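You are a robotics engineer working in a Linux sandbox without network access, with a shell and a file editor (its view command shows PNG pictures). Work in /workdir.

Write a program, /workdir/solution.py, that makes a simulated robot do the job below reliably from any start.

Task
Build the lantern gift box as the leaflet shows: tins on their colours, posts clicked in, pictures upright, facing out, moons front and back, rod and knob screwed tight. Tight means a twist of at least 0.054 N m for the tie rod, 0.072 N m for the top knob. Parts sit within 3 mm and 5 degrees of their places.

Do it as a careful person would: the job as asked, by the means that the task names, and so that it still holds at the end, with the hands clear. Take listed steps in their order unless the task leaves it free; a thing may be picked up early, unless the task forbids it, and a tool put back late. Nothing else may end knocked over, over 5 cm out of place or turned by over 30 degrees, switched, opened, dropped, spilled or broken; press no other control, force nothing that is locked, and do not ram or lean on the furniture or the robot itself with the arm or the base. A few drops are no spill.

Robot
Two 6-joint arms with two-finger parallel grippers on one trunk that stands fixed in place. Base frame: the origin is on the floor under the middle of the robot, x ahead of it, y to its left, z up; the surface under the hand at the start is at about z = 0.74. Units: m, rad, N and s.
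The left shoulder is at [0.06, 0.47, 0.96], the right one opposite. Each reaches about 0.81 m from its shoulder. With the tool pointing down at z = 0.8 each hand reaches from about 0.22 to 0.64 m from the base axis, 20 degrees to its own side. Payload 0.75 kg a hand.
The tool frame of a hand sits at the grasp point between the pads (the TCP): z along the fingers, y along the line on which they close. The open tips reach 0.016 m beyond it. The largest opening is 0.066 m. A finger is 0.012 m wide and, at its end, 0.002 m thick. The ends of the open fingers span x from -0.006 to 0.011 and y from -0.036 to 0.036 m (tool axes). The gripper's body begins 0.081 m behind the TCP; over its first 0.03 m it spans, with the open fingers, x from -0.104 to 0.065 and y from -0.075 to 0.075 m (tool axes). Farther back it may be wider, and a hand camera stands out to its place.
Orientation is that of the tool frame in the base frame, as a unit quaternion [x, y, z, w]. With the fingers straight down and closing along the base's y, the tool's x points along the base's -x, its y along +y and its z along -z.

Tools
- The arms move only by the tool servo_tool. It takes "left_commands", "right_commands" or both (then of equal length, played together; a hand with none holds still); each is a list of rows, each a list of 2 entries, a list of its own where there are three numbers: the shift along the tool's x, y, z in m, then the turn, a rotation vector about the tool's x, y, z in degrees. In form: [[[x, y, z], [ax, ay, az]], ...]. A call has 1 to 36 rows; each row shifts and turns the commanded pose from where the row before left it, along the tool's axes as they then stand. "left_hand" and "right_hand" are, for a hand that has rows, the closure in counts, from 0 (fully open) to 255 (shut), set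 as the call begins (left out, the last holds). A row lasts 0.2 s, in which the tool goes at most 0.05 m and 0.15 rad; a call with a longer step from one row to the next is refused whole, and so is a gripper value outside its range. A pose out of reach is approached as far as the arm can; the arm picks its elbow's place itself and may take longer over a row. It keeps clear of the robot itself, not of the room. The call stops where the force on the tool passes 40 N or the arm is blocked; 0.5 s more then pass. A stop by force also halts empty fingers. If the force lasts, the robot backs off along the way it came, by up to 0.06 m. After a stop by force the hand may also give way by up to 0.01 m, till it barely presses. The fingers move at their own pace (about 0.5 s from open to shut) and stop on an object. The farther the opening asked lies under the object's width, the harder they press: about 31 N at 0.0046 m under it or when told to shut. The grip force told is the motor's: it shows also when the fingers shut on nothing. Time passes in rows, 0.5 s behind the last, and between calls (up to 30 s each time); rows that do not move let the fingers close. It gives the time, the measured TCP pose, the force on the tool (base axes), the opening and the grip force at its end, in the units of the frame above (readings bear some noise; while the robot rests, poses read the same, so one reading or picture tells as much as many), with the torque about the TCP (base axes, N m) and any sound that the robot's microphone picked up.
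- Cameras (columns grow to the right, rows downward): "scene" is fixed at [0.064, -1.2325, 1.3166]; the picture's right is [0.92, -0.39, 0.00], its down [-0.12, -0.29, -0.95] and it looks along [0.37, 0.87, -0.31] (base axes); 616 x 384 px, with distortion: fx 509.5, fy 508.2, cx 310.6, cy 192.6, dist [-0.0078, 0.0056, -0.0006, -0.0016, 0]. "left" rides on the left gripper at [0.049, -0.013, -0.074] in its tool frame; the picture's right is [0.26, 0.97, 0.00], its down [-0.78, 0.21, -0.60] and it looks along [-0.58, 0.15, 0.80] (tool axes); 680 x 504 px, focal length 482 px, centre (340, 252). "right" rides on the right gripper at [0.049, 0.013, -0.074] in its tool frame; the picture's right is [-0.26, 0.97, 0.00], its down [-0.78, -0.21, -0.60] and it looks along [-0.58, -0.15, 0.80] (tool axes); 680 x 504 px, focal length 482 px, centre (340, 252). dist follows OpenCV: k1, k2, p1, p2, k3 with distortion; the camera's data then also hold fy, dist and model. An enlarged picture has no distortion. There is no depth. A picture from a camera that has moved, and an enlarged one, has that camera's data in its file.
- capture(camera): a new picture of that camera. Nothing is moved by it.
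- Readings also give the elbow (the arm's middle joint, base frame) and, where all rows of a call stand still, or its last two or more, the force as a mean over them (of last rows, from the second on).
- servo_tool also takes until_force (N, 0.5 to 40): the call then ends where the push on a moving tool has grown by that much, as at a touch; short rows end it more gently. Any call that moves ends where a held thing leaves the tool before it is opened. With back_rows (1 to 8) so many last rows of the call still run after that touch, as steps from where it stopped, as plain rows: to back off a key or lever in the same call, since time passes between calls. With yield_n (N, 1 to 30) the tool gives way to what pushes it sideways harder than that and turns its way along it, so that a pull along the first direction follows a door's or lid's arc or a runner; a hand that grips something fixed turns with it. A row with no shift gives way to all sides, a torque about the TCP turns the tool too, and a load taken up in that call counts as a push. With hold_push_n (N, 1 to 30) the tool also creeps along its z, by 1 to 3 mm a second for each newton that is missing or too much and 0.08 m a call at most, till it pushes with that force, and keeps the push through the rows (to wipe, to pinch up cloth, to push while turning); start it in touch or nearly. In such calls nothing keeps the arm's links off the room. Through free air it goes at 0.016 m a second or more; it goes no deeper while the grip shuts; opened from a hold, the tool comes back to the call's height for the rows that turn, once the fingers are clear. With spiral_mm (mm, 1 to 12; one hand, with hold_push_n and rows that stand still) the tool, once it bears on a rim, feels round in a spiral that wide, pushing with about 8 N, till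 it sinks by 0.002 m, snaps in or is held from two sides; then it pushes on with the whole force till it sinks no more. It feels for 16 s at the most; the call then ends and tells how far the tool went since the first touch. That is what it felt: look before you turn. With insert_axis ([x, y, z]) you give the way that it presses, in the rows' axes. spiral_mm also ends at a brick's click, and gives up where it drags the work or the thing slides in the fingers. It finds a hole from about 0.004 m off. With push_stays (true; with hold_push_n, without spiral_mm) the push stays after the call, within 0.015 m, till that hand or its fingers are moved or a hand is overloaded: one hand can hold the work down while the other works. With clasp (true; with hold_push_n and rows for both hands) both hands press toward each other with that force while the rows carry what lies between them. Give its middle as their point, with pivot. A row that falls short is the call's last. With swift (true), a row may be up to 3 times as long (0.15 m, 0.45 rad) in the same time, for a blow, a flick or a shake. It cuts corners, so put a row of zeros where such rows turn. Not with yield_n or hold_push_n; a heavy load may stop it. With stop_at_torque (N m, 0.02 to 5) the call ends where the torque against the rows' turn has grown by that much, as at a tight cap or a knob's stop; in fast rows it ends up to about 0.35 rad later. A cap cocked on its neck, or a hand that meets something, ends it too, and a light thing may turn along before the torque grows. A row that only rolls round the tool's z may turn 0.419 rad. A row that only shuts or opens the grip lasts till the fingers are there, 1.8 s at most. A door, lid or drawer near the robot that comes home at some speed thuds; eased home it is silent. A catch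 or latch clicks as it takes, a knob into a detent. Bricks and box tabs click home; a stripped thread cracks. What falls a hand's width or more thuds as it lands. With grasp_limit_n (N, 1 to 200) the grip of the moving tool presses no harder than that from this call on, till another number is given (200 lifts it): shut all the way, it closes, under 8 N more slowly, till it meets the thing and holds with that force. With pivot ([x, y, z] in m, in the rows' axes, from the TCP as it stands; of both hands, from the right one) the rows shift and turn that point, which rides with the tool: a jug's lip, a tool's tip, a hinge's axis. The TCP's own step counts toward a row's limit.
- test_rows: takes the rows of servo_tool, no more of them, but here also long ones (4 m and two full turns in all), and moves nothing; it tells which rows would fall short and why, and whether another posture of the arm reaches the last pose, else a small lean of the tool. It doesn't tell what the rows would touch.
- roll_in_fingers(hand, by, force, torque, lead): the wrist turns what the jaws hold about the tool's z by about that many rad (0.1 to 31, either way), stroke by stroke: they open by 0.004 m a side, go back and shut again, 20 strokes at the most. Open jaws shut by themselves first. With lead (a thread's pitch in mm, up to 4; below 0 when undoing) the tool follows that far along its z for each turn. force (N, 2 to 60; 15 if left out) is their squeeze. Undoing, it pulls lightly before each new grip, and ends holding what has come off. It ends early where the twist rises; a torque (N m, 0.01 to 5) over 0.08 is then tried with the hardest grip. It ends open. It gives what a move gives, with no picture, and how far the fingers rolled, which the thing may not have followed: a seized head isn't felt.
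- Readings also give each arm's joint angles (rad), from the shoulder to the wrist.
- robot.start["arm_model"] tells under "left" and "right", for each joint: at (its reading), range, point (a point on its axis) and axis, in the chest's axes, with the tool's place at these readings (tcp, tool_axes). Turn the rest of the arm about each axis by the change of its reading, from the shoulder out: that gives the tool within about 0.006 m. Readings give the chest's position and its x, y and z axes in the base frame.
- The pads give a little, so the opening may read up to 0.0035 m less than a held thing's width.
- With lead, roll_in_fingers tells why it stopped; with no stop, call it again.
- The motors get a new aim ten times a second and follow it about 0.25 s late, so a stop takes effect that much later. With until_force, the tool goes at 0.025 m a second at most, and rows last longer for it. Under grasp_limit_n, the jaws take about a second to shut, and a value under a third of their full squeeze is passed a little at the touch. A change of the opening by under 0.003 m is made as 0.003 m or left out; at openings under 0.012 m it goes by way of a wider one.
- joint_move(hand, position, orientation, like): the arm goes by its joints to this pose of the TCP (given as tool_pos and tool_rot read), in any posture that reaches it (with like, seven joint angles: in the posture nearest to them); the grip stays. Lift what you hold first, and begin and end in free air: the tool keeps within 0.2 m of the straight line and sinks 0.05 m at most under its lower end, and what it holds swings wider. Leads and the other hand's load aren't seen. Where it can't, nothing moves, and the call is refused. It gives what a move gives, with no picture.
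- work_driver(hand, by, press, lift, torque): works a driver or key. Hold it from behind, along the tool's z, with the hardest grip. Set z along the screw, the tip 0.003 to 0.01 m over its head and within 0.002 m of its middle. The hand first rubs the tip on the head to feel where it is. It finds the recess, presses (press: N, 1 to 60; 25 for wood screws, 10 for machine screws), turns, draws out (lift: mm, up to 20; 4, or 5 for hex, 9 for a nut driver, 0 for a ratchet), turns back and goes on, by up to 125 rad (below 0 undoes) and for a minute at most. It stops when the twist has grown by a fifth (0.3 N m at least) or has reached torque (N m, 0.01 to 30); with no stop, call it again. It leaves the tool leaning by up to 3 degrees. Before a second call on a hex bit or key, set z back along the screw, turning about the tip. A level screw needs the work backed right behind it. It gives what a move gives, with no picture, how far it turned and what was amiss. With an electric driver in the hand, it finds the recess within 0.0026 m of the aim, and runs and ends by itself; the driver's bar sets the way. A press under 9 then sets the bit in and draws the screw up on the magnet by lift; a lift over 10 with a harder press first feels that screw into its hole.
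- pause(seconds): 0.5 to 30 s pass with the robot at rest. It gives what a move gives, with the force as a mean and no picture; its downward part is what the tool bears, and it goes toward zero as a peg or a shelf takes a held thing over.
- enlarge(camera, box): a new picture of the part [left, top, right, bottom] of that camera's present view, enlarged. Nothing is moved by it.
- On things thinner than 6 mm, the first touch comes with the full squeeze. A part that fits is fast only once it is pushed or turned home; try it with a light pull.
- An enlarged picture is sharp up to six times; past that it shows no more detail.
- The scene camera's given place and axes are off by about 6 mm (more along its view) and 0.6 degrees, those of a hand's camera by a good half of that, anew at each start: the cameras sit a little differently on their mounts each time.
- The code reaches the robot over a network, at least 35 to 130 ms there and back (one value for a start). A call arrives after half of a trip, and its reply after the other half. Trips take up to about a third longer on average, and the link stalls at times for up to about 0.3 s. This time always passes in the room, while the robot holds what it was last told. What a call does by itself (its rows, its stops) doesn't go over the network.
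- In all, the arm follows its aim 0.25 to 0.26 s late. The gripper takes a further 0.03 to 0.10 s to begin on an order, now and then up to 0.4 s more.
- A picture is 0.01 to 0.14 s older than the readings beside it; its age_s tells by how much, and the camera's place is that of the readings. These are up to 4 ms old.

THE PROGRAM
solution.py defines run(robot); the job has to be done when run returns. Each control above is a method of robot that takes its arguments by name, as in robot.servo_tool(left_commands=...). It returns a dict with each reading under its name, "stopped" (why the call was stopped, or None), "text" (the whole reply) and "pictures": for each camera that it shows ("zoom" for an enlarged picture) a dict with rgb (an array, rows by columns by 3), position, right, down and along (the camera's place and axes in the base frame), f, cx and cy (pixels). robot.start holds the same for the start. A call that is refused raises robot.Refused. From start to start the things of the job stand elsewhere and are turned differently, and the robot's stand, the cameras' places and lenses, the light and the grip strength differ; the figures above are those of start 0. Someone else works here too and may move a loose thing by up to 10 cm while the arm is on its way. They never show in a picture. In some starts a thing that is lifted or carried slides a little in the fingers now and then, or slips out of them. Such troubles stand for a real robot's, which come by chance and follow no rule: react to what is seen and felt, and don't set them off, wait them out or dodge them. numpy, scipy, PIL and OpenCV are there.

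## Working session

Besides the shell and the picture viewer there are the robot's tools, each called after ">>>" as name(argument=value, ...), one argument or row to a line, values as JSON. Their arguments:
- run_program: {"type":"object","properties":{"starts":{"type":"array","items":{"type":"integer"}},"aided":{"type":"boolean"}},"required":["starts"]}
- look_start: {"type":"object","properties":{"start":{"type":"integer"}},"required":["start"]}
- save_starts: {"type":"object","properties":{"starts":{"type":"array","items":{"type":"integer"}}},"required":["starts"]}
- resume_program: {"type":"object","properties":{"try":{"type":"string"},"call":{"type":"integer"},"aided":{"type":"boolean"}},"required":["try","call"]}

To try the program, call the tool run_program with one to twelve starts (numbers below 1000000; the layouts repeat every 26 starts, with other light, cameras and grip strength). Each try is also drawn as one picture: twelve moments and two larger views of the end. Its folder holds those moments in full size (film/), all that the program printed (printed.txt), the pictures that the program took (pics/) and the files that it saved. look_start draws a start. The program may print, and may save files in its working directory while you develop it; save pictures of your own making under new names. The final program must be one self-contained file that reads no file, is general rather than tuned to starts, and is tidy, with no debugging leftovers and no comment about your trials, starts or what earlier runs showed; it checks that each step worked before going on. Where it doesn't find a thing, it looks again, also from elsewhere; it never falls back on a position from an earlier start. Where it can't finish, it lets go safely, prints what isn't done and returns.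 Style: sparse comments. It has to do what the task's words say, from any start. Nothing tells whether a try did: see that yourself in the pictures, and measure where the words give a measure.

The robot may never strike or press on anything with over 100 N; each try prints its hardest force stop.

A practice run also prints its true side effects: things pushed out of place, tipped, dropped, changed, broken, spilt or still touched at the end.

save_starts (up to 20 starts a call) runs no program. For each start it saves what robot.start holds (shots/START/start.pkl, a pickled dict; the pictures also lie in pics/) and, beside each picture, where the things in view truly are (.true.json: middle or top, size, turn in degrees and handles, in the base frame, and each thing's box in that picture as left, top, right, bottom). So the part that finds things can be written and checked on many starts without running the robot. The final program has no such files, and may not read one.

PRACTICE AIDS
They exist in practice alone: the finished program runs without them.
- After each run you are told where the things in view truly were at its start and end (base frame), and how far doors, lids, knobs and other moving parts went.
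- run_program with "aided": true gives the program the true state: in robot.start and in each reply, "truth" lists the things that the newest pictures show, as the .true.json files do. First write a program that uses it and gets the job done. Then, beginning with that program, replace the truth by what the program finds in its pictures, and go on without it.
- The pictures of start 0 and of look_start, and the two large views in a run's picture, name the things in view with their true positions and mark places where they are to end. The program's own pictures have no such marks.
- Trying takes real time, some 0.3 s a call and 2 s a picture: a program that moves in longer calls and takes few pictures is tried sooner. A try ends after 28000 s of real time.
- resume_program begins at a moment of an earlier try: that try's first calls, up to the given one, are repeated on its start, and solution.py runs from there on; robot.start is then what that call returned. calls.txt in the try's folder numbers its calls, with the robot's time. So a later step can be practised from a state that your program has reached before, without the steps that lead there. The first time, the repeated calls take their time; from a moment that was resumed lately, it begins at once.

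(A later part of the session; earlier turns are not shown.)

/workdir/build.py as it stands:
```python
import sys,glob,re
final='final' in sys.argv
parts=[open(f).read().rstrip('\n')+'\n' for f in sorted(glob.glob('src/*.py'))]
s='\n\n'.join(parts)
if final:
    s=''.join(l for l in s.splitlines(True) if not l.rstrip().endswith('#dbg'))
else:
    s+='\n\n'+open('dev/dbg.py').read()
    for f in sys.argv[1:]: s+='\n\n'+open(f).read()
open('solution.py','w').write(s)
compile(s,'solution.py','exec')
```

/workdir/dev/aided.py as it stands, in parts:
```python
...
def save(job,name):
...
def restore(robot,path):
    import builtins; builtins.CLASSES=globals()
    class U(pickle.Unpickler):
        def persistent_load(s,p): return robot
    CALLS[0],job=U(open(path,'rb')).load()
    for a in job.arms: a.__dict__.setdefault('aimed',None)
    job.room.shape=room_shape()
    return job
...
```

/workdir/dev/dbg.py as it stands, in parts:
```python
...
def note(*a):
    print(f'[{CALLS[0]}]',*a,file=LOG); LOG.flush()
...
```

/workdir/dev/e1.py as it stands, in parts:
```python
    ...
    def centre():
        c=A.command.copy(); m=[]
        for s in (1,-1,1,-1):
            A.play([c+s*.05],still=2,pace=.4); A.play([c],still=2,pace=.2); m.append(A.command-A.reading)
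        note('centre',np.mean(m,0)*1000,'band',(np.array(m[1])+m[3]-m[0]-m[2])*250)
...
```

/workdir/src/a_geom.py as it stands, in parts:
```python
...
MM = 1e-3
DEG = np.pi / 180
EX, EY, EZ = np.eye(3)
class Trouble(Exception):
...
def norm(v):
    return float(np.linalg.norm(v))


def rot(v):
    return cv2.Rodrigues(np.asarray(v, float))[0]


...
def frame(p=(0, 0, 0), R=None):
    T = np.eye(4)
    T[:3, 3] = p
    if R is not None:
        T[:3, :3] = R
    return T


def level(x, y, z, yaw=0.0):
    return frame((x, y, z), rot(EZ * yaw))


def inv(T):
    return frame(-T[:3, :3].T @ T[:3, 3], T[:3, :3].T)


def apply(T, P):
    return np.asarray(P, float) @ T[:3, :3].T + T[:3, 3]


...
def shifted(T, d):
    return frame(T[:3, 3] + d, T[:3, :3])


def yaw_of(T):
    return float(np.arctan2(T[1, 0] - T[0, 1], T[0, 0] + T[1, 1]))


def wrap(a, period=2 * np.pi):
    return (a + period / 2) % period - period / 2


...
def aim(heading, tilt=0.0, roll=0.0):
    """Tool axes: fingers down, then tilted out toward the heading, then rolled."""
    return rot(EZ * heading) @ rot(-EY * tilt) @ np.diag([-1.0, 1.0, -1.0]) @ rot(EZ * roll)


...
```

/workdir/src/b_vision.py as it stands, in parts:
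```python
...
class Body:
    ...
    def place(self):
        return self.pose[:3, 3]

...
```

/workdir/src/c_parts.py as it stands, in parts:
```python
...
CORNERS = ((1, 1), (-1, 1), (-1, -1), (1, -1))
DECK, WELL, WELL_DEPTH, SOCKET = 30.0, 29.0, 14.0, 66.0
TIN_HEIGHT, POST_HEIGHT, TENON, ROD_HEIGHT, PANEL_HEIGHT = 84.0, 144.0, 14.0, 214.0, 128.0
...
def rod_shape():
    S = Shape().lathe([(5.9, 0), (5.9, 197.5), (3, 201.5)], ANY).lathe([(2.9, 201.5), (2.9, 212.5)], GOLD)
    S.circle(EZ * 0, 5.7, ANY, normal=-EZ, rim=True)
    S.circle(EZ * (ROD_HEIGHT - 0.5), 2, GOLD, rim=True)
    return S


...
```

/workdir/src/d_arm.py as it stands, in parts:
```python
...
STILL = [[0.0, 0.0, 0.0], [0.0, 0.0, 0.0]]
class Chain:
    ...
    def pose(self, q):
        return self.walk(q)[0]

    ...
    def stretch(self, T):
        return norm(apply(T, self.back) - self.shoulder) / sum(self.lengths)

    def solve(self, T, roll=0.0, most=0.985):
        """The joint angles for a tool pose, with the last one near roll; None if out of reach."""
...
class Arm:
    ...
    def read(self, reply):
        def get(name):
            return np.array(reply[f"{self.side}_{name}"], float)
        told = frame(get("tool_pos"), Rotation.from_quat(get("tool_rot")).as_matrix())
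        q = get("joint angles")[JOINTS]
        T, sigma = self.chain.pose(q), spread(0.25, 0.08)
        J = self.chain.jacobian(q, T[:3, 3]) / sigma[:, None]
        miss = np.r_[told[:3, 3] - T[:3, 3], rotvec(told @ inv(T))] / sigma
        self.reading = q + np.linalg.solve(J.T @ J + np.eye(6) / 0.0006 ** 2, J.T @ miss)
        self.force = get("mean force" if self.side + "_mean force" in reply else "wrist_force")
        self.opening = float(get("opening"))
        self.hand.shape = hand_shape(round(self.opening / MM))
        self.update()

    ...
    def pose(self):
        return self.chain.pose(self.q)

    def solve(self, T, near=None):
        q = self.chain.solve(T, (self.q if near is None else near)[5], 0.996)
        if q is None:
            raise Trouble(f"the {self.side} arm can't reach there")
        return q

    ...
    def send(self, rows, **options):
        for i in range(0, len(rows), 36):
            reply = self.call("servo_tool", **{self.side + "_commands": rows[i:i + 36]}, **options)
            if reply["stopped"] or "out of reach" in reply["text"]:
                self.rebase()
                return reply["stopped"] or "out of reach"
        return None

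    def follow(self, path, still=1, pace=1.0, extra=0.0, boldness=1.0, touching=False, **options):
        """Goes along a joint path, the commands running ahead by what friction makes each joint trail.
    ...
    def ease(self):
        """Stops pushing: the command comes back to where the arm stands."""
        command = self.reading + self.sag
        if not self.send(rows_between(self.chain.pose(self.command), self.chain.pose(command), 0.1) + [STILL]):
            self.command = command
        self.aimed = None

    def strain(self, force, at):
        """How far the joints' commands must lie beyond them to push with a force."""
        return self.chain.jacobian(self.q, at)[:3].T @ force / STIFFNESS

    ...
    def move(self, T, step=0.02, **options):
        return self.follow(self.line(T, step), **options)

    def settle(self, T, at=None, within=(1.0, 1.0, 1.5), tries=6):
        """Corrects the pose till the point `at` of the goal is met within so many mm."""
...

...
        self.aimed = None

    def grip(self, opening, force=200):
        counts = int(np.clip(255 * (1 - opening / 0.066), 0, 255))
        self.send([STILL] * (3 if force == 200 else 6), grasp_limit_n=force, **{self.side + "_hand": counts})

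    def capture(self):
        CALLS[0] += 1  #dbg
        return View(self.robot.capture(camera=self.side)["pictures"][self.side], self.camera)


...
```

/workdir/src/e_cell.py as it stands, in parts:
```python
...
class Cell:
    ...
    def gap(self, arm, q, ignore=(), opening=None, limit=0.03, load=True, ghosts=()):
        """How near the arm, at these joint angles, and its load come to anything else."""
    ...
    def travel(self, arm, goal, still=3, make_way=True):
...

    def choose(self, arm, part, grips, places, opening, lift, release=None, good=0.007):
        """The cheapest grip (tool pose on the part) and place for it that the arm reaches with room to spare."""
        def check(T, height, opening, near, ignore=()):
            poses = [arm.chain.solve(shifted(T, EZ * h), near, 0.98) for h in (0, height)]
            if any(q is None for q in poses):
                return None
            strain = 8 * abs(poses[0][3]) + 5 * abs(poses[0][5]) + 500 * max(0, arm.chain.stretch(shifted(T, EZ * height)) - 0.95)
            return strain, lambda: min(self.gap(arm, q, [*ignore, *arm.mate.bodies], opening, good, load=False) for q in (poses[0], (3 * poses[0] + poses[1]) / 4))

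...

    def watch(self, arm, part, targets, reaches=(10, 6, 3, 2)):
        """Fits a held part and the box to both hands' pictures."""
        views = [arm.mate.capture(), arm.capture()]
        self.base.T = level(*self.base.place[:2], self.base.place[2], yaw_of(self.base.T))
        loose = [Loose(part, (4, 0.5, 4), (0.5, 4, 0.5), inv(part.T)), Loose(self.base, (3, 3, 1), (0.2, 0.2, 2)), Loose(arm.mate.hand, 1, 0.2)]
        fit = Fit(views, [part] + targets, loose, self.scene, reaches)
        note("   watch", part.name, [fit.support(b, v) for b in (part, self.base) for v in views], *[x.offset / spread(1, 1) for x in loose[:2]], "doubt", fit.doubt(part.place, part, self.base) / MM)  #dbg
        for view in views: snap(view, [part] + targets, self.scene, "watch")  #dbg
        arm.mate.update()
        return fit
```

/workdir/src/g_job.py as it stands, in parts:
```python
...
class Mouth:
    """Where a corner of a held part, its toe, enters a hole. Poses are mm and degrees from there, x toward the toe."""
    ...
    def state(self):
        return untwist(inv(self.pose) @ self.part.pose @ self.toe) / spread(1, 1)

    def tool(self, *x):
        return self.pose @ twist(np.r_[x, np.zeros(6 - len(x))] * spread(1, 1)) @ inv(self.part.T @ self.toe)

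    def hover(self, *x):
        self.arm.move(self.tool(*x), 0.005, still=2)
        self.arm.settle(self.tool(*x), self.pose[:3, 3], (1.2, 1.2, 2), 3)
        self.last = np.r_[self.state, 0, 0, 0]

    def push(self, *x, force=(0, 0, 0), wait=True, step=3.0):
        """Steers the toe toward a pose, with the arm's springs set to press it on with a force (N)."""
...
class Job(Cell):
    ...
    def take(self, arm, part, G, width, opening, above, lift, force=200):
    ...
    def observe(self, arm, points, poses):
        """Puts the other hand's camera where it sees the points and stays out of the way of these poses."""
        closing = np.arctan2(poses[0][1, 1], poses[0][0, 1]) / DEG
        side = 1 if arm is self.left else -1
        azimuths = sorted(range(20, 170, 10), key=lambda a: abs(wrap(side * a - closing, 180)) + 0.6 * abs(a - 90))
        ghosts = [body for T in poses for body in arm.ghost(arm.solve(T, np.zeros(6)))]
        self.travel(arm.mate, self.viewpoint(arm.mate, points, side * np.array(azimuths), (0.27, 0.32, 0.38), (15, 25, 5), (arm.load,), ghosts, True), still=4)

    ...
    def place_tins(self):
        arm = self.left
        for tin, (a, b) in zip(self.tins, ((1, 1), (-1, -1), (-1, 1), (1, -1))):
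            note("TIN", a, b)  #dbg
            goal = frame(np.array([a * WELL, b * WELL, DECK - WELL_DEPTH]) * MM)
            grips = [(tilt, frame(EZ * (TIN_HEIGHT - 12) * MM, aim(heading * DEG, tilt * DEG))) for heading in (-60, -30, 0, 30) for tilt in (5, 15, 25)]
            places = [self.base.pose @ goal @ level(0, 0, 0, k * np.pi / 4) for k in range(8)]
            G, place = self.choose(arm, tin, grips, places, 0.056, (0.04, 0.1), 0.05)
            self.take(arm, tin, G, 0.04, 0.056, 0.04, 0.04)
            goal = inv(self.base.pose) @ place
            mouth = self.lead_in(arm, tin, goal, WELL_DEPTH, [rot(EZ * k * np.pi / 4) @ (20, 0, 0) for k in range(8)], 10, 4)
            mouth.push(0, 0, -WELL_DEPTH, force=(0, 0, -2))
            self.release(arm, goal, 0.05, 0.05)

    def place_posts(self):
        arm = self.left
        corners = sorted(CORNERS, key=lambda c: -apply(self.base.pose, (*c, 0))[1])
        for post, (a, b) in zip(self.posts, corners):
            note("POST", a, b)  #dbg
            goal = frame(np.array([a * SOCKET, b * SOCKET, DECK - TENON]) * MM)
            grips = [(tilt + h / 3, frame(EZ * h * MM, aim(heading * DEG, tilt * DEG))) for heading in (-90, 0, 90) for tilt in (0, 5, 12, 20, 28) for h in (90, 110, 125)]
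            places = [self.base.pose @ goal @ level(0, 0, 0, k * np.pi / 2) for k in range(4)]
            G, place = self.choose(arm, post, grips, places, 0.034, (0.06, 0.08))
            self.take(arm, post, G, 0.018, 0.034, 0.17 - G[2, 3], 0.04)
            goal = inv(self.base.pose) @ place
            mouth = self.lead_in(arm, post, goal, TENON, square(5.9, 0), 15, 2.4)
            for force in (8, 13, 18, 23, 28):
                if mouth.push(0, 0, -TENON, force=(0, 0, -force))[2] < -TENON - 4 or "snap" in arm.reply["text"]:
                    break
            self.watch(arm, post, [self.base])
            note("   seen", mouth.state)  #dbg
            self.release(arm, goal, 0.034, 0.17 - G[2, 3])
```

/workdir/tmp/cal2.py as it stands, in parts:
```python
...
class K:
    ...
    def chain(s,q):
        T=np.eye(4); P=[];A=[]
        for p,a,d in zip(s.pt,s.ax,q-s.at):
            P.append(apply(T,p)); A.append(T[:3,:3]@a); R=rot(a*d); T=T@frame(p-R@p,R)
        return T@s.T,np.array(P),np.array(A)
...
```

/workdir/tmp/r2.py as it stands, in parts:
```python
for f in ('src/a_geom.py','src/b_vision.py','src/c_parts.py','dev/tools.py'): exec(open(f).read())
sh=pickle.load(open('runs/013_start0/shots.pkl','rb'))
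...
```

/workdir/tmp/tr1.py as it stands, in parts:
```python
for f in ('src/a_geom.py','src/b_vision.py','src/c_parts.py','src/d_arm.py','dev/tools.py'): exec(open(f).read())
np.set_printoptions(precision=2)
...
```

```bash
cd /workdir && cat runs/031*/log.txt | cut -c1-230
```

```text
[353] roll 4.03 4.02 [0.03, 0.04, 0.12] [0.0, 1.9, 2.8] 31.1 0.0107 [ -0.59  -0.47 186.59] -165
[354] 4.019924662761 [('[0.285, 0.001, 0.761]', -88.0, 0), ('[0.285, 0.001, 0.885]', 55.0, 0)]
[356] roll -5.69 -5.68 [-0.03, -0.08, -0.09] [-3.5, 10.5, -1.1] 0.0 0.0237 [ -1.46  -2.07 186.81] 160
[359]       settle 3 [ 1.49 -0.11  3.35] [-0.28 -0.12  0.24]
[361] roll 5.69 5.68 [0.08, 0.14, 0.11] [-3.2, 4.9, 0.8] 31.0 0.0107 [  0.2   -0.71 189.17] -166
[362] 9.703891226320405 [('[0.285, 0.001, 0.76]', -88.0, 0), ('[0.285, 0.001, 0.883]', 89.0, 0)]
[364] roll -5.7 -5.68 [0.08, -0.02, -0.07] [-2.3, 4.1, 0.0] 0.1 0.0237 [  1.22  -2.81 189.67] 160
[366]       settle 2 [-0.2  -0.23 -2.31] [ 0.13 -0.03  0.06]
[368] roll 5.68 5.67 [-0.03, -0.11, 0.07] [-0.7, 0.4, 0.1] 31.3 0.0107 [ -1.71   2.55 183.32] -165
[369] 15.375864301123675 [('[0.283, 0.004, 0.76]', -89.0, 0), ('[0.283, 0.004, 0.882]', 121.0, 0)]
[371] roll -5.7 -5.69 [-0.02, -0.07, -0.09] [2.0, -3.9, -1.8] 0.0 0.0237 [ -0.82   0.34 185.53] 160
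[371]       settle 0 [-0.82  0.34 -1.32] [-0.31  0.13 -0.  ]
[373] roll 5.69 5.68 [-0.13, -0.18, 0.06] [-1.8, 4.6, -2.0] 31.0 0.0107 [ -2.19   1.69 184.86] -165
[374] 21.058823399910626 [('[0.281, 0.005, 0.761]', -126.0, 0), ('[0.281, 0.005, 0.882]', 153.0, 0)]
[376] roll -5.69 -5.68 [0.05, 0.1, -0.07] [1.7, -2.3, -0.4] 0.1 0.0237 [ -2.06   0.57 186.79] 160
[377]       settle 1 [-0.95 -0.05 -0.04] [-0.41 -0.07 -0.01]
[379] roll 5.69 5.67 [-0.09, -0.14, 0.08] [-3.7, 5.3, -5.1] 31.2 0.01 [ -0.24  -0.23 185.92] -165
[380] 26.732993827881966 [('[0.282, 0.005, 0.761]', -127.0, 0), ('[0.282, 0.005, 0.881]', -169.0, 0)]
[382] roll -5.69 -5.67 [-0.05, -0.07, -0.07] [-3.5, 6.0, -1.8] 0.1 0.0241 [  0.37   0.74 186.69] 160
[382]       settle 0 [ 0.37  0.74 -0.17] [ 0.18  0.09 -0.  ]
[384] roll 5.69 5.68 [-0.07, -0.01, 0.1] [-3.5, 5.4, -0.2] 30.8 0.0107 [ -1.23   0.65 185.54] -165
[385] 32.41012908134696 [('[0.282, 0.004, 0.76]', -127.0, 0), ('[0.282, 0.004, 0.88]', -126.0, 0)]
[387] roll -5.69 -5.68 [-0.05, -0.09, -0.12] [1.8, -3.2, -0.5] 0.0 0.0237 [  0.86  -0.32 185.57] 160
[390]       settle 3 [-0.98 -0.98  0.86] [-0.12  0.21  0.19]
[392] roll 5.69 5.69 [-0.15, -0.19, 0.1] [-0.9, -1.4, 0.9] 31.3 0.0096 [ -3.1   -1.03 187.4 ] -166
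[393] 38.103471555479146 [('[0.279, 0.004, 0.761]', -127.0, 0), ('[0.279, 0.004, 0.879]', -79.0, 0)]
[395] roll -5.71 -5.7 [0.03, 0.06, -0.1] [1.7, -4.0, 0.7] 0.1 0.0237 [ -3.43   0.3  188.09] 160
[397]       settle 2 [-0.09 -0.24  0.39] [0.23 0.24 0.06]
[399]     left servo_tool STOP stopped in row 10 (left hand): the torque grew by the amount asked; the commanded pose is now the measured one 
[399] roll 5.69 1.74 [-0.07, -0.07, -0.16] [-1.9, 5.1, -3.4] 31.0 0.0059 [-15.98   2.45 186.79] 60
[400] 39.843526267085224 [('[0.28, 0.003, 0.761]', -127.0, 0), ('[0.28, 0.003, 0.879]', -101.0, 0)]
[404]       settle 3 [-1.58  0.87  0.73] [ 0.16  0.04 -0.29]
[406] roll 0.5 0.49 [-0.06, -0.03, 0.14] [-4.1, 7.0, -0.6] 30.8 0.0107 [ -2.17  -0.71 187.75] 32
[407] 40.330662714300054 [('[0.28, 0.003, 0.76]', -127.0, 0), ('[0.28, 0.003, 0.879]', -112.0, 0)]
[409] roll -2.25 -2.24 [-0.01, 0.0, -0.11] [-0.6, 3.3, -0.2] 0.0 0.0237 [ -1.86  -1.19 187.73] 160
[412]       settle 3 [ 0.06  1.87 -1.93] [ 0.39  0.17 -0.09]
[414]     left servo_tool STOP stopped in row 3 (left hand): the torque grew by the amount asked; the commanded pose is now the measured one 
[414] roll 5.68 0.39 [-0.14, -0.05, -0.15] [-0.6, 1.0, -0.3] 30.8 0.0107 [ -4.15   0.26 185.62] 137
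[415] 40.72165998323176 [('[0.281, 0.002, 0.76]', -130.0, 0), ('[0.281, 0.002, 0.879]', -116.0, 0)]
[419]       settle 3 [ 0.52  1.03 -2.78] [ 0.13 -0.05  0.14]
[421] roll 0.5 0.49 [-0.12, 0.01, 0.23] [-0.4, 0.1, -0.2] 31.1 0.0107 [ -1.88   1.21 183.61] 109
[422] 41.21037270877186 [('[0.282, 0.002, 0.76]', -131.0, 0), ('[0.282, 0.002, 0.879]', -116.0, 0)]
[424] roll -0.91 -0.9 [-0.04, -0.09, -0.09] [-1.7, 1.6, -0.1] 0.1 0.0237 [ -2.21   1.14 185.19] 160
[425]       settle 1 [-0.69 -0.35  0.57] [-0.12 -0.02  0.06]
[427] roll 5.69 5.69 [0.01, 0.03, 0.12] [-1.0, -0.7, -7.5] 31.1 0.0096 [ -0.3   -0.61 190.47] -166
[428] 46.89542346064333 [('[0.282, 0.006, 0.761]', -137.0, 0), ('[0.282, 0.005, 0.879]', -122.0, 0)]
[430] roll -5.7 -5.69 [0.04, 0.08, -0.1] [2.4, -4.7, -1.0] 0.3 0.0237 [  2.96  -0.76 192.5 ] 160
[433]       settle 3 [-1.15  1.38 -2.45] [0.62 0.2  0.01]
[435]     left servo_tool STOP stopped in row 8 (left hand): the torque grew by the amount asked; the commanded pose is now the measured one 
[435] roll 5.7 1.2 [-0.01, 0.01, 0.0] [0.3, -2.5, 1.3] 31.1 0.0041 [-15.48  -3.11 184.92] 92
[436] 48.09955965655526 [('[0.282, 0.006, 0.761]', -137.0, 0), ('[0.282, 0.005, 0.879]', -122.0, 0)]
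[440]       settle 3 [-1.84 -0.4   2.59] [ 0.11 -0.08 -0.26]
[442] roll 0.5 0.49 [-0.08, 0.05, 0.14] [-3.6, 8.1, 3.7] 30.9 0.0107 [ -4.73   1.77 189.12] 62
[443] 48.59355620806314 [('[0.283, 0.005, 0.761]', -137.0, 0), ('[0.283, 0.004, 0.879]', -122.0, 0)]
[445] roll -1.72 -1.71 [0.02, -0.03, -0.06] [-0.5, 2.9, 0.6] 0.1 0.0237 [ -2.46  -2.5  189.72] 160
[447]       settle 2 [ 0.19 -0.37 -0.87] [-0.12  0.08 -0.08]
[449]     left servo_tool STOP stopped in row 8 (left hand): the torque grew by the amount asked; the commanded pose is now the measured one 
[449] roll 5.68 1.28 [-0.15, -0.15, -0.03] [-2.9, 6.8, 1.0] 31.1 0.0052 [-13.62   0.43 186.46] 86
[450] 49.86924445065019 [('[0.283, 0.007, 0.761]', -139.0, 0), ('[0.283, 0.007, 0.879]', -124.0, 0)]
[454]       settle 3 [ 1.55 -0.37  1.17] [-0.17 -0.3  -0.23]
[456]     left servo_tool STOP stopped in row 6 (left hand): the torque grew by the amount asked; the commanded pose is now the measured one 
[456] roll 0.5 0.27 [-0.08, -0.08, -0.15] [-1.0, 2.2, 0.7] 31.1 0.0107 [  2.01   1.01 187.01] 70
[457] 50.14007762561785 [('[0.285, 0.003, 0.76]', -140.0, 0), ('[0.285, 0.003, 0.879]', -125.0, 0)]
[459]       settle 1 [0.8  0.23 0.28] [ 0.01 -0.12  0.53]
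```

```bash
cd /workdir && python - <<'EOF'
p='src/d_arm.py'; s=open(p).read()
s=s.replace('''    def grip(self, opening, force=200):''','''    def roll(self, turn, drop=0.0, pace=0.35):
        """Rolls the hand about its fingers, clockwise as seen from the wrist."""
        n = int(abs(turn) / pace) + 1
        goal = self.solve(self.chain.pose(self.command) @ frame(EZ * drop, rot(EZ * turn)), self.command - turn)
        if not self.send([[[0.0, 0.0, drop / n], [0.0, 0.0, turn / n / DEG]]] * n + [STILL]):
            self.command = goal
        self.aimed = None

    def grip(self, opening, force=200):''')
open(p,'w').write(s)
EOF
cat > dev/e8.py <<'EOF'
def rod_truth(robot):
    r=robot.capture(camera='right'); CALLS[0]+=1
    t={t['name']:t for t in r['truth']}
    a,b=t['tie rod'],t['lantern base']
    return a['centre'],b['yaw'],round(wrap(a['yaw']-b['yaw'],360))
def run(robot):
    job=restore(robot,'/workdir/runs/026_start0/on.pkl'); arm=job.left; rod=job.rod
    z=arm.pose[2,3]; turned=0; centre=job.base.place.copy()
    while turned<41:
        turn=min(arm.reading[5]+2.8,max(.45,35-turned))
        p0=arm.pose; q0=arm.reading[5]
        arm.roll(turn,turn/2/np.pi*MM,.3 if turn>.5 else .12); turned+=turn
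        q1=arm.reading[5]; r=arm.reply; p1=arm.pose
        arm.grip(.024); 
        note('turned %.2f short %.0f spring %.1f'%(turned,(turn-q0+q1)*1000,(q1-arm.reading[5])*1000),'tz',r['left_torque'][2],arm.reply['left_torque'][2],'open',r['left_opening'],'walk',(inv(p0)@p1)[:3,3]/MM,(p1[:3,3]-centre)/MM,rod_truth(robot))
        if arm.reading[5]<-2.3: arm.roll(arm.reading[5]-2.8); arm.roll(.05)
        T=frame(np.r_[centre[:2],z],aim(yaw_of(arm.pose@frame(R=aim(0).T))))
        arm.settle(T,within=(1.3,1.3,4),tries=3)
        arm.grip(0)
        arm.follow([arm.q+arm.strain(-4*EZ,arm.pose[:3,3])],touching=True,still=0)
EOF
python build.py dev/aided.py dev/e8.py
```

```text
(no output)
```

>>> resume_program(
  try="026_start0",
  call=352,
  aided=true,
)

```text
start 0: the program ran to its end; ended at 918 s after 151 calls; force stops 0; side effects: lb rod is still touched; picture: runs/032_start0/film.png
truly, at the start (base frame, m): lantern base middle [0.548, -0.011, 0.76], turned -102.0 degrees; tea tin middle [0.447, 0.213, 0.799], turned -90.0 degrees; tea tin middle [0.447, 0.349, 0.799], turned -90.0 degrees; tea tin middle [0.447, 0.145, 0.799], turned -90.0 degrees; tea tin middle [0.447, 0.281, 0.799], turned -90.0 degrees; moon panel middle [0.602, 0.316, 0.815], turned -90.0 degrees; blossom panel middle [0.602, 0.18, 0.815], turned -90.0 degrees; moon panel middle [0.665, 0.316, 0.815], turned -90.0 degrees; blossom panel middle [0.665, 0.18, 0.815], turned -90.0 degrees; large roof middle [0.635, -0.305, 0.775], turned -91.0 degrees; small roof middle [0.428, -0.205, 0.766], turned 127.0 degrees; corner post middle [0.522, 0.3, 0.825], turned -90.0 degrees; corner post middle [0.522, 0.248, 0.825], turned -90.0 degrees; corner post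 middle [0.522, 0.196, 0.825], turned -90.0 degrees; corner post middle [0.522, 0.144, 0.825], turned -90.0 degrees; tie rod middle [0.522, 0.352, 0.852], turned -90.0 degrees
truly, at the end (base frame, m): lantern base middle [0.284, 0.003, 0.76], turned -89.0 degrees; tea tin middle [0.255, 0.031, 0.8], turned -132.0 degrees; tea tin middle [0.256, -0.027, 0.8], turned -91.0 degrees; tea tin middle [0.313, -0.025, 0.8], turned -132.0 degrees; tea tin middle [0.313, 0.032, 0.8], turned -135.0 degrees; moon panel middle [0.602, 0.316, 0.815], turned -90.0 degrees; blossom panel middle [0.602, 0.18, 0.815], turned -90.0 degrees; moon panel middle [0.665, 0.316, 0.815], turned -90.0 degrees; blossom panel middle [0.665, 0.18, 0.815], turned -90.0 degrees; large roof middle [0.635, -0.305, 0.775], turned -91.0 degrees; small roof middle [0.428, -0.205, 0.766], turned 127.0 degrees; corner post middle [0.22, -0.064, 0.83], turned 92.0 degrees; corner post middle [0.352, -0.061, 0.83], turned 91.0 degrees; corner post middle [0.216, 0.067, 0.83], turned -89.0 degrees; corner post middle [0.348, 0.071, 0.83], turned -89.0 degrees; tie rod middle [0.284, 0.003, 0.879], turned -74.0 degrees
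```

```bash
cd /workdir && cat runs/032*/log.txt | grep -v settle| cut -c1-230
```

```text
[355] turned 3.98 short 11 spring 0.3 tz 0.09 0.03 open 0.0107 walk [ 1.92 -0.28  0.05] [ -0.62  -0.51 186.79] ([0.285, 0.001, 0.884], -88.0, 146)
[364] turned 9.52 short 9 spring 0.1 tz 0.1 0.07 open 0.0107 walk [0.04 0.25 1.05] [ -0.13   0.21 185.75] ([0.285, 0.002, 0.883], -88.0, -171)
[374] turned 15.08 short 13 spring 1.7 tz 0.09 0.04 open 0.0107 walk [-0.89 -1.56  0.93] [  1.65  -1.97 188.35] ([0.285, 0.001, 0.882], -88.0, -126)
[383] turned 20.62 short 7 spring 0.1 tz 0.07 0.02 open 0.0107 walk [0.65 0.57 0.79] [ -0.42   0.49 185.12] ([0.285, 0.001, 0.882], -88.0, -85)
[393] turned 26.16 short 7 spring 0.0 tz 0.12 0.01 open 0.0107 walk [0.1  0.7  0.96] [ -0.43   0.25 189.58] ([0.285, 0.002, 0.881], -88.0, -39)
[402] turned 31.71 short 14 spring 0.2 tz 0.11 0.07 open 0.0107 walk [0.04 0.18 0.78] [ -0.24   0.02 187.69] ([0.285, 0.002, 0.88], -88.0, 4)
[409] turned 35.00 short -3 spring -0.0 tz 0.11 -0.01 open 0.0107 walk [0.36 0.28 0.6 ] [ -0.3   -0.53 184.32] ([0.285, 0.002, 0.879], -88.0, 177)
[414] turned 35.45 short 3 spring 0.0 tz 0.14 0.02 open 0.0107 walk [0.33 0.06 0.16] [ -0.17  -0.04 184.35] ([0.285, 0.002, 0.879], -88.0, 152)
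[418]     left servo_tool   left hand out of reach, approached as far as the arm can: row 1 (row 1: the arm can't take that pose from this posture; short by 0.0 m and 0.052 rad)
[419] turned 35.90 short 4 spring -0.0 tz 0.09 0.04 open 0.0107 walk [-0.42 -0.03  0.58] [  0.07  -0.11 183.89] ([0.285, 0.002, 0.879], -88.0, 130)
[424] turned 36.35 short 8 spring -0.0 tz 0.08 0.06 open 0.0107 walk [-0.34 -0.05  1.05] [  0.02   0.19 181.56] ([0.285, 0.002, 0.879], -88.0, 107)
[431] turned 36.80 short 5 spring 0.0 tz 0.12 0.0 open 0.0107 walk [-0.01  0.04 -0.24] [ -0.08  -0.4  189.12] ([0.285, 0.002, 0.879], -88.0, 81)
[441] turned 37.25 short 12 spring 3.1 tz 0.11 -0.02 open 0.0107 walk [-0.    0.01  0.1 ] [  0.18   0.25 189.74] ([0.285, 0.002, 0.879], -88.0, 56)
[446] turned 37.70 short 3 spring -0.0 tz 0.16 0.0 open 0.0107 walk [-0.11 -0.08  0.12] [  0.34   0.57 189.61] ([0.285, 0.002, 0.879], -88.0, 30)
[454] turned 38.15 short 12 spring 0.0 tz 0.15 -0.01 open 0.0107 walk [-0.03 -0.07  0.31] [ -1.06   2.44 182.98] ([0.284, 0.004, 0.879], -89.0, 15)
[460] turned 38.60 short 10 spring 2.0 tz 0.18 -0.02 open 0.0107 walk [-0.24  0.39  1.61] [ -0.33   1.26 183.55] ([0.284, 0.004, 0.879], -89.0, 15)
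[468] turned 39.05 short 18 spring 15.8 tz 0.26 0.04 open 0.0107 walk [ 0.58 -0.19 -0.08] [ -0.22   0.61 189.38] ([0.285, 0.003, 0.879], -89.0, 15)
[474] turned 39.50 short 13 spring 0.0 tz 0.16 -0.01 open 0.0107 walk [-0.33 -0.61  0.4 ] [  0.58  -0.81 189.17] ([0.285, 0.002, 0.879], -89.0, 15)
[479] turned 39.95 short 5 spring 0.0 tz 0.11 0.01 open 0.0107 walk [-0.44 -0.92  1.03] [ -0.06  -1.39 188.32] ([0.285, 0.002, 0.879], -89.0, 15)
[484] turned 40.40 short -1 spring -0.0 tz 0.14 0.02 open 0.0107 walk [-0.22 -0.86  1.85] [ -0.85  -1.62 186.13] ([0.285, 0.002, 0.879], -89.0, 15)
[492] turned 40.85 short 8 spring 0.3 tz 0.17 -0.01 open 0.0107 walk [-0.55 -0.56  0.56] [ -1.95  -0.09 186.7 ] ([0.284, 0.003, 0.879], -89.0, 15)
[498] turned 41.30 short 7 spring 0.3 tz 0.15 -0.01 open 0.0107 walk [-0.16 -0.45  0.99] [ -1.98   0.1  184.12] ([0.284, 0.002, 0.879], -89.0, 15)
```

```bash
cd /workdir && python - <<'EOF'
p='src/d_arm.py'; s=open(p).read()
a=s.index('    def roll(self'); b=s.index('    def grip(self')
s=s[:a]+'''    def roll(self, turn, drop=0.0, pace=0.35, **options):
        """Rolls the hand about its fingers, clockwise as seen from the wrist."""
        n = int(abs(turn) / pace) + 1
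        goal = self.solve(self.chain.pose(self.command) @ frame(EZ * drop, rot(EZ * turn)), self.command - turn)
        stopped = self.send([[[0.0, 0.0, drop / n], [0.0, 0.0, turn / n / DEG]]] * n, **options)
        if not stopped:
            self.command = goal
        self.aimed = None
        return stopped

'''+s[b:]
open(p,'w').write(s)
EOF
cat > dev/e8.py <<'EOF'
def rod_truth(robot):
    r=robot.capture(camera='right'); CALLS[0]+=1
    t={t['name']:t for t in r['truth']}
    a,b=t['tie rod'],t['lantern base']
    return a['centre'],b['yaw'],round(wrap(a['yaw']-b['yaw'],360))
def run(robot):
    job=restore(robot,'/workdir/runs/026_start0/on.pkl'); arm=job.left; rod=job.rod
    z=arm.pose[2,3]; turned=0; centre=job.base.place.copy(); k=0
    while k<34:
        turn=min(arm.reading[5]+2.7,max(.5,33-turned))
        p0=arm.pose; q0=arm.reading[5]
        th=(.03,.05,.07,.09)[k%4] if turned>37.5 else .03+.01*(k%2); k+=1
        st=arm.roll(turn,turn/2/np.pi*MM,.2 if turn>.5 else .06,stop_at_torque=th)
        q1=arm.reading[5]; r=arm.reply; p1=arm.pose; turned+=q0-q1
        arm.grip(.024); 
        note('turned %.2f th %.2f %s by %.2f spring %.1f'%(turned,th,'STOP' if st else '    ',q0-q1,(q1-arm.reading[5])*1000),'tz',r['left_torque'][2],'open',r['left_opening'],'walk',(inv(p0)@p1)[:3,3]/MM,rod_truth(robot) if turned>35 else '')
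        if arm.reading[5]<-2.1: arm.roll(arm.reading[5]-2.7)
        arm.roll(.05)
        T=frame(np.r_[centre[:2],z],aim(yaw_of(arm.pose@frame(R=aim(0).T))))
        arm.settle(T,within=(1.3,1.3,4),tries=3)
        arm.grip(0)
        arm.follow([arm.q+arm.strain(-4*EZ,arm.pose[:3,3])],touching=True,still=0)
EOF
python build.py dev/aided.py dev/e8.py
```

```text
(no output)
```

>>> resume_program(
  try="026_start0",
  call=352,
  aided=true,
)

```text
start 0: the program ran to its end; ended at 1127 s after 257 calls; force stops 0; side effects: lb rod is still touched; picture: runs/033_start0/film.png
truly, at the start (base frame, m): lantern base middle [0.548, -0.011, 0.76], turned -102.0 degrees; tea tin middle [0.447, 0.213, 0.799], turned -90.0 degrees; tea tin middle [0.447, 0.349, 0.799], turned -90.0 degrees; tea tin middle [0.447, 0.145, 0.799], turned -90.0 degrees; tea tin middle [0.447, 0.281, 0.799], turned -90.0 degrees; moon panel middle [0.602, 0.316, 0.815], turned -90.0 degrees; blossom panel middle [0.602, 0.18, 0.815], turned -90.0 degrees; moon panel middle [0.665, 0.316, 0.815], turned -90.0 degrees; blossom panel middle [0.665, 0.18, 0.815], turned -90.0 degrees; large roof middle [0.635, -0.305, 0.775], turned -91.0 degrees; small roof middle [0.428, -0.205, 0.766], turned 127.0 degrees; corner post middle [0.522, 0.3, 0.825], turned -90.0 degrees; corner post middle [0.522, 0.248, 0.825], turned -90.0 degrees; corner post middle [0.522, 0.196, 0.825], turned -90.0 degrees; corner post middle [0.522, 0.144, 0.825], turned -90.0 degrees; tie rod middle [0.522, 0.352, 0.852], turned -90.0 degrees
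truly, at the end (base frame, m): lantern base middle [0.286, 0.001, 0.76], turned -89.0 degrees; tea tin middle [0.256, 0.029, 0.8], turned -132.0 degrees; tea tin middle [0.257, -0.029, 0.8], turned -91.0 degrees; tea tin middle [0.315, -0.027, 0.8], turned -132.0 degrees; tea tin middle [0.314, 0.03, 0.8], turned -135.0 degrees; moon panel middle [0.602, 0.316, 0.815], turned -90.0 degrees; blossom panel middle [0.602, 0.18, 0.815], turned -90.0 degrees; moon panel middle [0.665, 0.316, 0.815], turned -90.0 degrees; blossom panel middle [0.665, 0.18, 0.815], turned -90.0 degrees; large roof middle [0.635, -0.305, 0.775], turned -91.0 degrees; small roof middle [0.428, -0.205, 0.766], turned 127.0 degrees; corner post middle [0.221, -0.066, 0.83], turned 92.0 degrees; corner post middle [0.353, -0.063, 0.83], turned 90.0 degrees; corner post middle [0.218, 0.066, 0.83], turned -89.0 degrees; corner post middle [0.35, 0.069, 0.83], turned -89.0 degrees; tie rod middle [0.285, 0.001, 0.879], turned -74.0 degrees
```

```bash
cd /workdir && cat runs/033*/log.txt | grep -v "settle\|servo_tool"| cut -c1-230
```

```text
[354] turned 3.86 th 0.03      by 3.86 spring 4.0 tz 0.08 open 0.0107 walk [ 2.03 -0.26  0.29] 
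[362] turned 9.20 th 0.04      by 5.33 spring 1.8 tz 0.09 open 0.0107 walk [-0.17  0.75  1.09] 
[370] turned 14.54 th 0.03      by 5.34 spring 1.1 tz 0.06 open 0.0107 walk [ 0.16 -0.13  0.97] 
[379] turned 19.87 th 0.04      by 5.33 spring 1.7 tz 0.05 open 0.0107 walk [-0.16  0.61  0.91] 
[386] turned 25.21 th 0.03      by 5.34 spring 2.0 tz 0.05 open 0.0107 walk [-0.04  0.46  1.14] 
[395] turned 30.54 th 0.04      by 5.33 spring 3.2 tz 0.1 open 0.0107 walk [-1.42 -1.19  0.95] 
[403] turned 32.99 th 0.03      by 2.44 spring 4.1 tz 0.1 open 0.0107 walk [-0.36 -0.02  0.34] 
[408] turned 33.48 th 0.04      by 0.49 spring -0.0 tz 0.11 open 0.0107 walk [ 0.13 -0.16  0.17] 
[416] turned 33.96 th 0.03      by 0.49 spring -0.0 tz 0.12 open 0.0107 walk [ 0.   -0.06  0.03] 
[421] turned 34.46 th 0.04      by 0.50 spring 1.7 tz 0.07 open 0.0107 walk [-0.18  0.28  0.07] 
[427] turned 34.96 th 0.03      by 0.49 spring -0.0 tz 0.1 open 0.0107 walk [-0.01  0.48  0.35] 
[434] turned 35.45 th 0.04      by 0.49 spring 1.1 tz 0.04 open 0.0107 walk [ 0.18 -0.25 -0.08] ([0.285, 0.003, 0.879], -88.0, 161)
[443] turned 35.93 th 0.03      by 0.48 spring 0.2 tz 0.1 open 0.0107 walk [-0.32  0.29  0.15] ([0.285, 0.003, 0.879], -88.0, 133)
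[450] turned 36.42 th 0.04      by 0.49 spring 4.8 tz 0.1 open 0.0107 walk [-0.02  0.29  0.11] ([0.285, 0.003, 0.879], -88.0, 104)
[458] turned 36.91 th 0.03      by 0.49 spring 1.1 tz 0.11 open 0.0107 walk [-0.18 -0.44  0.24] ([0.285, 0.003, 0.879], -88.0, 75)
[467] turned 37.41 th 0.04      by 0.50 spring 3.4 tz 0.1 open 0.0107 walk [-0.04 -0.37  0.11] ([0.285, 0.003, 0.879], -88.0, 46)
[475] turned 37.76 th 0.03 STOP by 0.35 spring -5.8 tz -0.22 open 0.0107 walk [ 0.21 -0.81  0.06] ([0.285, 0.003, 0.879], -88.0, 26)
[481] turned 38.24 th 0.05      by 0.49 spring 4.7 tz 0.17 open 0.0107 walk [ 0.48 -0.27 -0.08] ([0.285, 0.003, 0.879], -88.0, 15)
[489] turned 38.74 th 0.07      by 0.49 spring -0.0 tz 0.22 open 0.0107 walk [-0.67 -1.4   0.69] ([0.285, 0.003, 0.879], -88.0, 14)
[498] turned 39.22 th 0.09      by 0.48 spring 2.9 tz 0.21 open 0.0107 walk [ 0.9  -0.27  0.63] ([0.285, 0.003, 0.879], -88.0, 14)
[504] turned 39.71 th 0.03      by 0.49 spring 6.8 tz 0.23 open 0.0107 walk [0.64 0.07 0.3 ] ([0.285, 0.003, 0.879], -88.0, 14)
[513] turned 39.75 th 0.05 STOP by 0.05 spring -3.5 tz -0.16 open 0.0107 walk [-0.1  -0.11  0.09] ([0.285, 0.003, 0.879], -88.0, 14)
[520] turned 40.25 th 0.07      by 0.49 spring 0.9 tz 0.24 open 0.0107 walk [-0.69 -0.32  0.14] ([0.285, 0.003, 0.879], -89.0, 15)
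[527] turned 40.74 th 0.09      by 0.49 spring 0.3 tz 0.23 open 0.0107 walk [-0.72  0.51  0.98] ([0.285, 0.003, 0.879], -89.0, 15)
[535] turned 41.22 th 0.03      by 0.48 spring 0.3 tz 0.22 open 0.0107 walk [-0.07 -0.23  1.62] ([0.285, 0.003, 0.879], -89.0, 15)
[543] turned 41.71 th 0.05      by 0.49 spring 1.7 tz 0.3 open 0.0107 walk [0.6  0.54 0.49] ([0.286, 0.001, 0.879], -89.0, 15)
[551] turned 42.12 th 0.07 STOP by 0.41 spring -3.0 tz -0.12 open 0.0107 walk [0.85 0.51 0.39] ([0.285, 0.001, 0.879], -89.0, 15)
[557] turned 42.61 th 0.09      by 0.49 spring 0.0 tz 0.27 open 0.0107 walk [0.2  0.78 0.21] ([0.285, 0.001, 0.879], -89.0, 15)
[566] turned 43.10 th 0.03      by 0.49 spring -0.0 tz 0.21 open 0.0107 walk [-0.15 -0.53  0.97] ([0.286, 0.001, 0.879], -89.0, 15)
[574] turned 43.15 th 0.05 STOP by 0.05 spring -4.0 tz -0.17 open 0.0107 walk [ 0.29  0.14 -0.06] ([0.286, 0.001, 0.879], -89.0, 15)
[581] turned 43.64 th 0.07      by 0.50 spring -0.0 tz 0.24 open 0.0107 walk [-0.85 -0.41  0.82] ([0.286, 0.001, 0.879], -89.0, 15)
[588] turned 44.14 th 0.09      by 0.49 spring -0.0 tz 0.19 open 0.0107 walk [-0.92 -0.4   0.29] ([0.286, 0.001, 0.879], -89.0, 15)
[597] turned 44.63 th 0.03      by 0.49 spring 4.9 tz 0.2 open 0.0107 walk [-0.02 -0.06  0.88] ([0.286, 0.001, 0.879], -89.0, 15)
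[603] turned 45.11 th 0.05 STOP by 0.48 spring -3.2 tz -0.14 open 0.0107 walk [-1.1  -0.38  0.73] ([0.286, 0.001, 0.879], -89.0, 15)
```

```bash
cd /workdir && python - <<'EOF'
p='src/d_arm.py'; s=open(p).read()
s=s.replace('''        self.opening = float(get("opening"))''','''        self.opening, self.torque = float(get("opening")), get("torque")''')
open(p,'w').write(s)
p='src/e_cell.py'; s=open(p).read()
a=s.index('    def choose(self'); b=s.index('    def watch(self')
s=s[:a]+'''    def choose(self, arm, part, options, opening, lift, release=None, good=0.007):
        """Of the options (cost, tool pose on the part, place for the part), the cheapest that the arm reaches with room to spare."""
        known = {}

        def check(T, height, opening, ignore=()):
            key = T.tobytes()
            if key not in known:
                poses = [arm.chain.solve(shifted(T, EZ * h), 0.0, 0.98) for h in (0, height)]
                known[key] = None
                if all(q is not None for q in poses):
                    strain = 8 * abs(poses[0][3]) + 5 * abs(poses[0][5]) + 500 * max(0, arm.chain.stretch(shifted(T, EZ * height)) - 0.95)
                    known[key] = strain, functools.cache(lambda: min(self.gap(arm, q, [*ignore, *arm.mate.bodies], opening, good, load=False)
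                                                                     for q in (poses[0], (3 * poses[0] + poses[1]) / 4)))
            return known[key]

        ranked = []
        for cost, G, place in options:
            pick = check(part.pose @ G, lift[0], opening)
            put = pick and (place is None and (0.0, lambda: good) or check(place @ G, lift[1], release or opening, (part,)))
            if put:
                ranked.append((cost + pick[0] + put[0], pick[1], put[1], G, place))
        best = (np.inf, None)
        for cost, pick, put, G, place in sorted(ranked, key=lambda o: o[0]):
            if cost >= best[0]:
                break
            if cost + 10000 * (good - pick()) < best[0]:
                room = min(pick(), put())
                if room > 0.001 and cost + 10000 * (good - room) < best[0]:
                    best = (cost + 10000 * (good - room), (G, place))
                    chosen = (round(cost), round(room / MM, 1), len(ranked))  #dbg
        if best[1] is None:
            raise Trouble(f"no way to take the {part.name}")
        note("   choose", part.name, chosen, "pick z", (part.pose @ best[1][0])[:3, 2], "at", best[1][0][:3, 3] / MM)  #dbg
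        return best[1]

'''+s[b:]
open(p,'w').write(s)
p='src/g_job.py'; s=open(p).read()
s=s.replace("self.choose(arm, tin, grips, places, 0.056","self.choose(arm, tin, [(*grip, place) for grip in grips for place in places], 0.056")
s=s.replace("self.choose(arm, post, grips, places, 0.034","self.choose(arm, post, [(*grip, place) for grip in grips for place in places], 0.034")
s+='''
    def seek(self, mouth, targets):
        """Rubs a held nut over the end of its screw till it drops on."""
        arm, part = mouth.arm, mouth.part
        for attempt in range(8):
            self.watch(arm, part, targets)
            mouth.hover(0, 0, 3)
            mouth.push(0, 0, 0, wait=False)
            depth = mouth.push(0, 0, -0.5, force=(0, 0, -2))[2]
            for n, x in enumerate((0, 0.8, 1.6, 0, -0.8, -1.6)):
                if depth > -1.3:
                    depth = mouth.push(x, 2.5 * (-1) ** n, -1, force=(0, 0.7 * (-1) ** n, -2), step=1.5)[2]
            mouth.push(0, 0, -2.5, force=(0, 0, -2))
            self.watch(arm, part, targets)
            note("   seen", mouth.state)  #dbg
            if mouth.state[2] < -1.5 and norm(mouth.state[:2]) < 1.2:
                return
            arm.ease()
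            arm.move(shifted(arm.pose, EZ * 0.008), 0.004, still=2)
        raise Trouble(f"the {part.name} doesn't find its thread")

    def screw(self, arm, goal, width, free_run, tight, squeeze=200):
        """Screws the held part down; near its seat in short strokes, since slipping fingers soon wander off it."""
        part, height = arm.load, arm.pose[2, 3]
        part.parent, part.T, arm.load = self.base, goal, None
        turned, running, twists = 0.0, [], []
        while turned < free_run + 20:
            turn, before = min(arm.reading[5] + 2.7, max(0.45, free_run - turned)), arm.q[5]
            if turn > 0.5:
                if arm.roll(turn, turn / (2 * np.pi) * MM, 0.2, stop_at_torque=0.04):
                    free_run = min(free_run, turned + 6)
                else:
                    running.append(arm.torque[2])
            else:
                arm.roll(turn, 0.0, 0.06)
                twists.append(arm.torque[2] - np.median(running or [0.1]))
            turned += before - arm.q[5]
            note("   turned", round(turned, 2), arm.torque[2], arm.opening, np.array(twists[-1:]), rod_truth(arm.robot) if turned > free_run else "")  #dbg
            arm.grip(width + 0.012)
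            if len(twists) > 2 and np.median(twists[-3:]) > 1.4 * tight:
                return
            if arm.reading[5] < -2.1:
                arm.roll(arm.reading[5] - 2.7)
            arm.settle(frame((*self.base.place[:2], height), aim(yaw_of(arm.pose @ frame(R=aim(0).T)))), within=(1.3, 1.3, 4), tries=3)
            arm.grip(0.0, squeeze)
            arm.follow([arm.q + arm.strain(-4 * EZ, arm.pose[:3, 3])], touching=True, still=0)
        raise Trouble(f"the {part.name} doesn't get tight")

    def place_rod(self):
        arm, rod = self.left, self.rod
        square_on = wrap(yaw_of(self.base.T), np.pi / 2)
        foot = apply(self.base.pose, EZ * DECK * MM)
        options = [(h / 3, frame(EZ * h * MM, aim(heading * DEG)), level(*foot, square_on - heading * DEG))
                   for heading in range(-180, 180, 15) for h in (150, 170, 190)]
        G, place = self.choose(arm, rod, options, 0.034, (0.04, 0.08))
        self.take(arm, rod, G, 0.012, 0.034, 0.24 - G[2, 3], 0.035)
        goal = inv(self.base.pose) @ place
        mouth = Mouth(arm, rod, self.base, goal, (0, 0, 0), STUD, square_on - yaw_of(place))
        self.travel(arm, arm.solve(mouth.tool(0, 0, 75), np.zeros(6)))
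        self.observe(arm, [mouth.pose[:3, 3] + EZ * z + 0.004 * np.array([a, b, 0]) for a, b in CORNERS for z in (0.002, 0.02, 0.04)], [mouth.tool(0)])
        self.watch(arm, rod, [self.base])
        mouth.hover(0, 0, 10)
        self.seek(mouth, [self.base])
        self.screw(arm, goal, 0.012, 33, 0.054)
        arm.move(shifted(arm.pose, EZ * (0.245 - G[2, 3])), 0.015, still=0)
'''
open(p,'w').write(s)
p='src/c_parts.py'; s=open(p).read()
s=s.replace("DECK, WELL, WELL_DEPTH, SOCKET = 30.0, 29.0, 14.0, 66.0","DECK, WELL, WELL_DEPTH, SOCKET, STUD = 30.0, 29.0, 14.0, 66.0, 9.5")
open(p,'w').write(s)
EOF
cat >> dev/dbg.py <<'EOF'
def rod_truth(robot):
    if 'truth' not in robot.start: return ''
    r=robot.capture(camera='scene'); CALLS[0]+=1
    t={t['name']:t for t in r['truth']}
    b=t['lantern base']
    return [b['yaw']]+[(t[n]['centre'],round(wrap(t[n]['yaw']-b['yaw'],360))) for n in t if 'rod' in n or 'knob' in n]
EOF
cat > dev/e9.py <<'EOF'
def run(robot):
    job=restore(robot,'/workdir/runs/023_start0/posts.pkl'); job.rod.shape=rod_shape()
    job.place_rod(); save(job,'rod')
EOF
python build.py dev/aided.py dev/e9.py
```

```text
(no output)
```

>>> resume_program(
  try="023_start0",
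  call=266,
  aided=true,
)

```text
start 0: the program ran to its end; ended at 934 s after 207 calls; force stops 0; side effects: none; picture: runs/034_start0/film.png
truly, at the start (base frame, m): lantern base middle [0.548, -0.011, 0.76], turned -102.0 degrees; tea tin middle [0.447, 0.213, 0.799], turned -90.0 degrees; tea tin middle [0.447, 0.349, 0.799], turned -90.0 degrees; tea tin middle [0.447, 0.145, 0.799], turned -90.0 degrees; tea tin middle [0.447, 0.281, 0.799], turned -90.0 degrees; moon panel middle [0.602, 0.316, 0.815], turned -90.0 degrees; blossom panel middle [0.602, 0.18, 0.815], turned -90.0 degrees; moon panel middle [0.665, 0.316, 0.815], turned -90.0 degrees; blossom panel middle [0.665, 0.18, 0.815], turned -90.0 degrees; large roof middle [0.635, -0.305, 0.775], turned -91.0 degrees; small roof middle [0.428, -0.205, 0.766], turned 127.0 degrees; corner post middle [0.522, 0.3, 0.825], turned -90.0 degrees; corner post middle [0.522, 0.248, 0.825], turned -90.0 degrees; corner post middle [0.522, 0.196, 0.825], turned -90.0 degrees; corner post middle [0.522, 0.144, 0.825], turned -90.0 degrees; tie rod middle [0.522, 0.352, 0.852], turned -90.0 degrees
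truly, at the end (base frame, m): lantern base middle [0.285, -0.004, 0.76], turned -90.0 degrees; tea tin middle [0.256, 0.025, 0.8], turned -133.0 degrees; tea tin middle [0.256, -0.033, 0.8], turned -92.0 degrees; tea tin middle [0.314, -0.032, 0.8], turned -133.0 degrees; tea tin middle [0.314, 0.025, 0.8], turned -136.0 degrees; moon panel middle [0.602, 0.316, 0.815], turned -90.0 degrees; blossom panel middle [0.602, 0.18, 0.815], turned -90.0 degrees; moon panel middle [0.665, 0.316, 0.815], turned -90.0 degrees; blossom panel middle [0.665, 0.18, 0.815], turned -90.0 degrees; large roof middle [0.635, -0.305, 0.775], turned -91.0 degrees; small roof middle [0.428, -0.205, 0.766], turned 127.0 degrees; corner post middle [0.219, -0.07, 0.83], turned 90.0 degrees; corner post middle [0.351, -0.069, 0.83], turned 89.0 degrees; corner post middle [0.219, 0.062, 0.83], turned -90.0 degrees; corner post middle [0.351, 0.063, 0.83], turned -90.0 degrees; tie rod middle [0.285, -0.004, 0.879], turned -75.0 degrees
```

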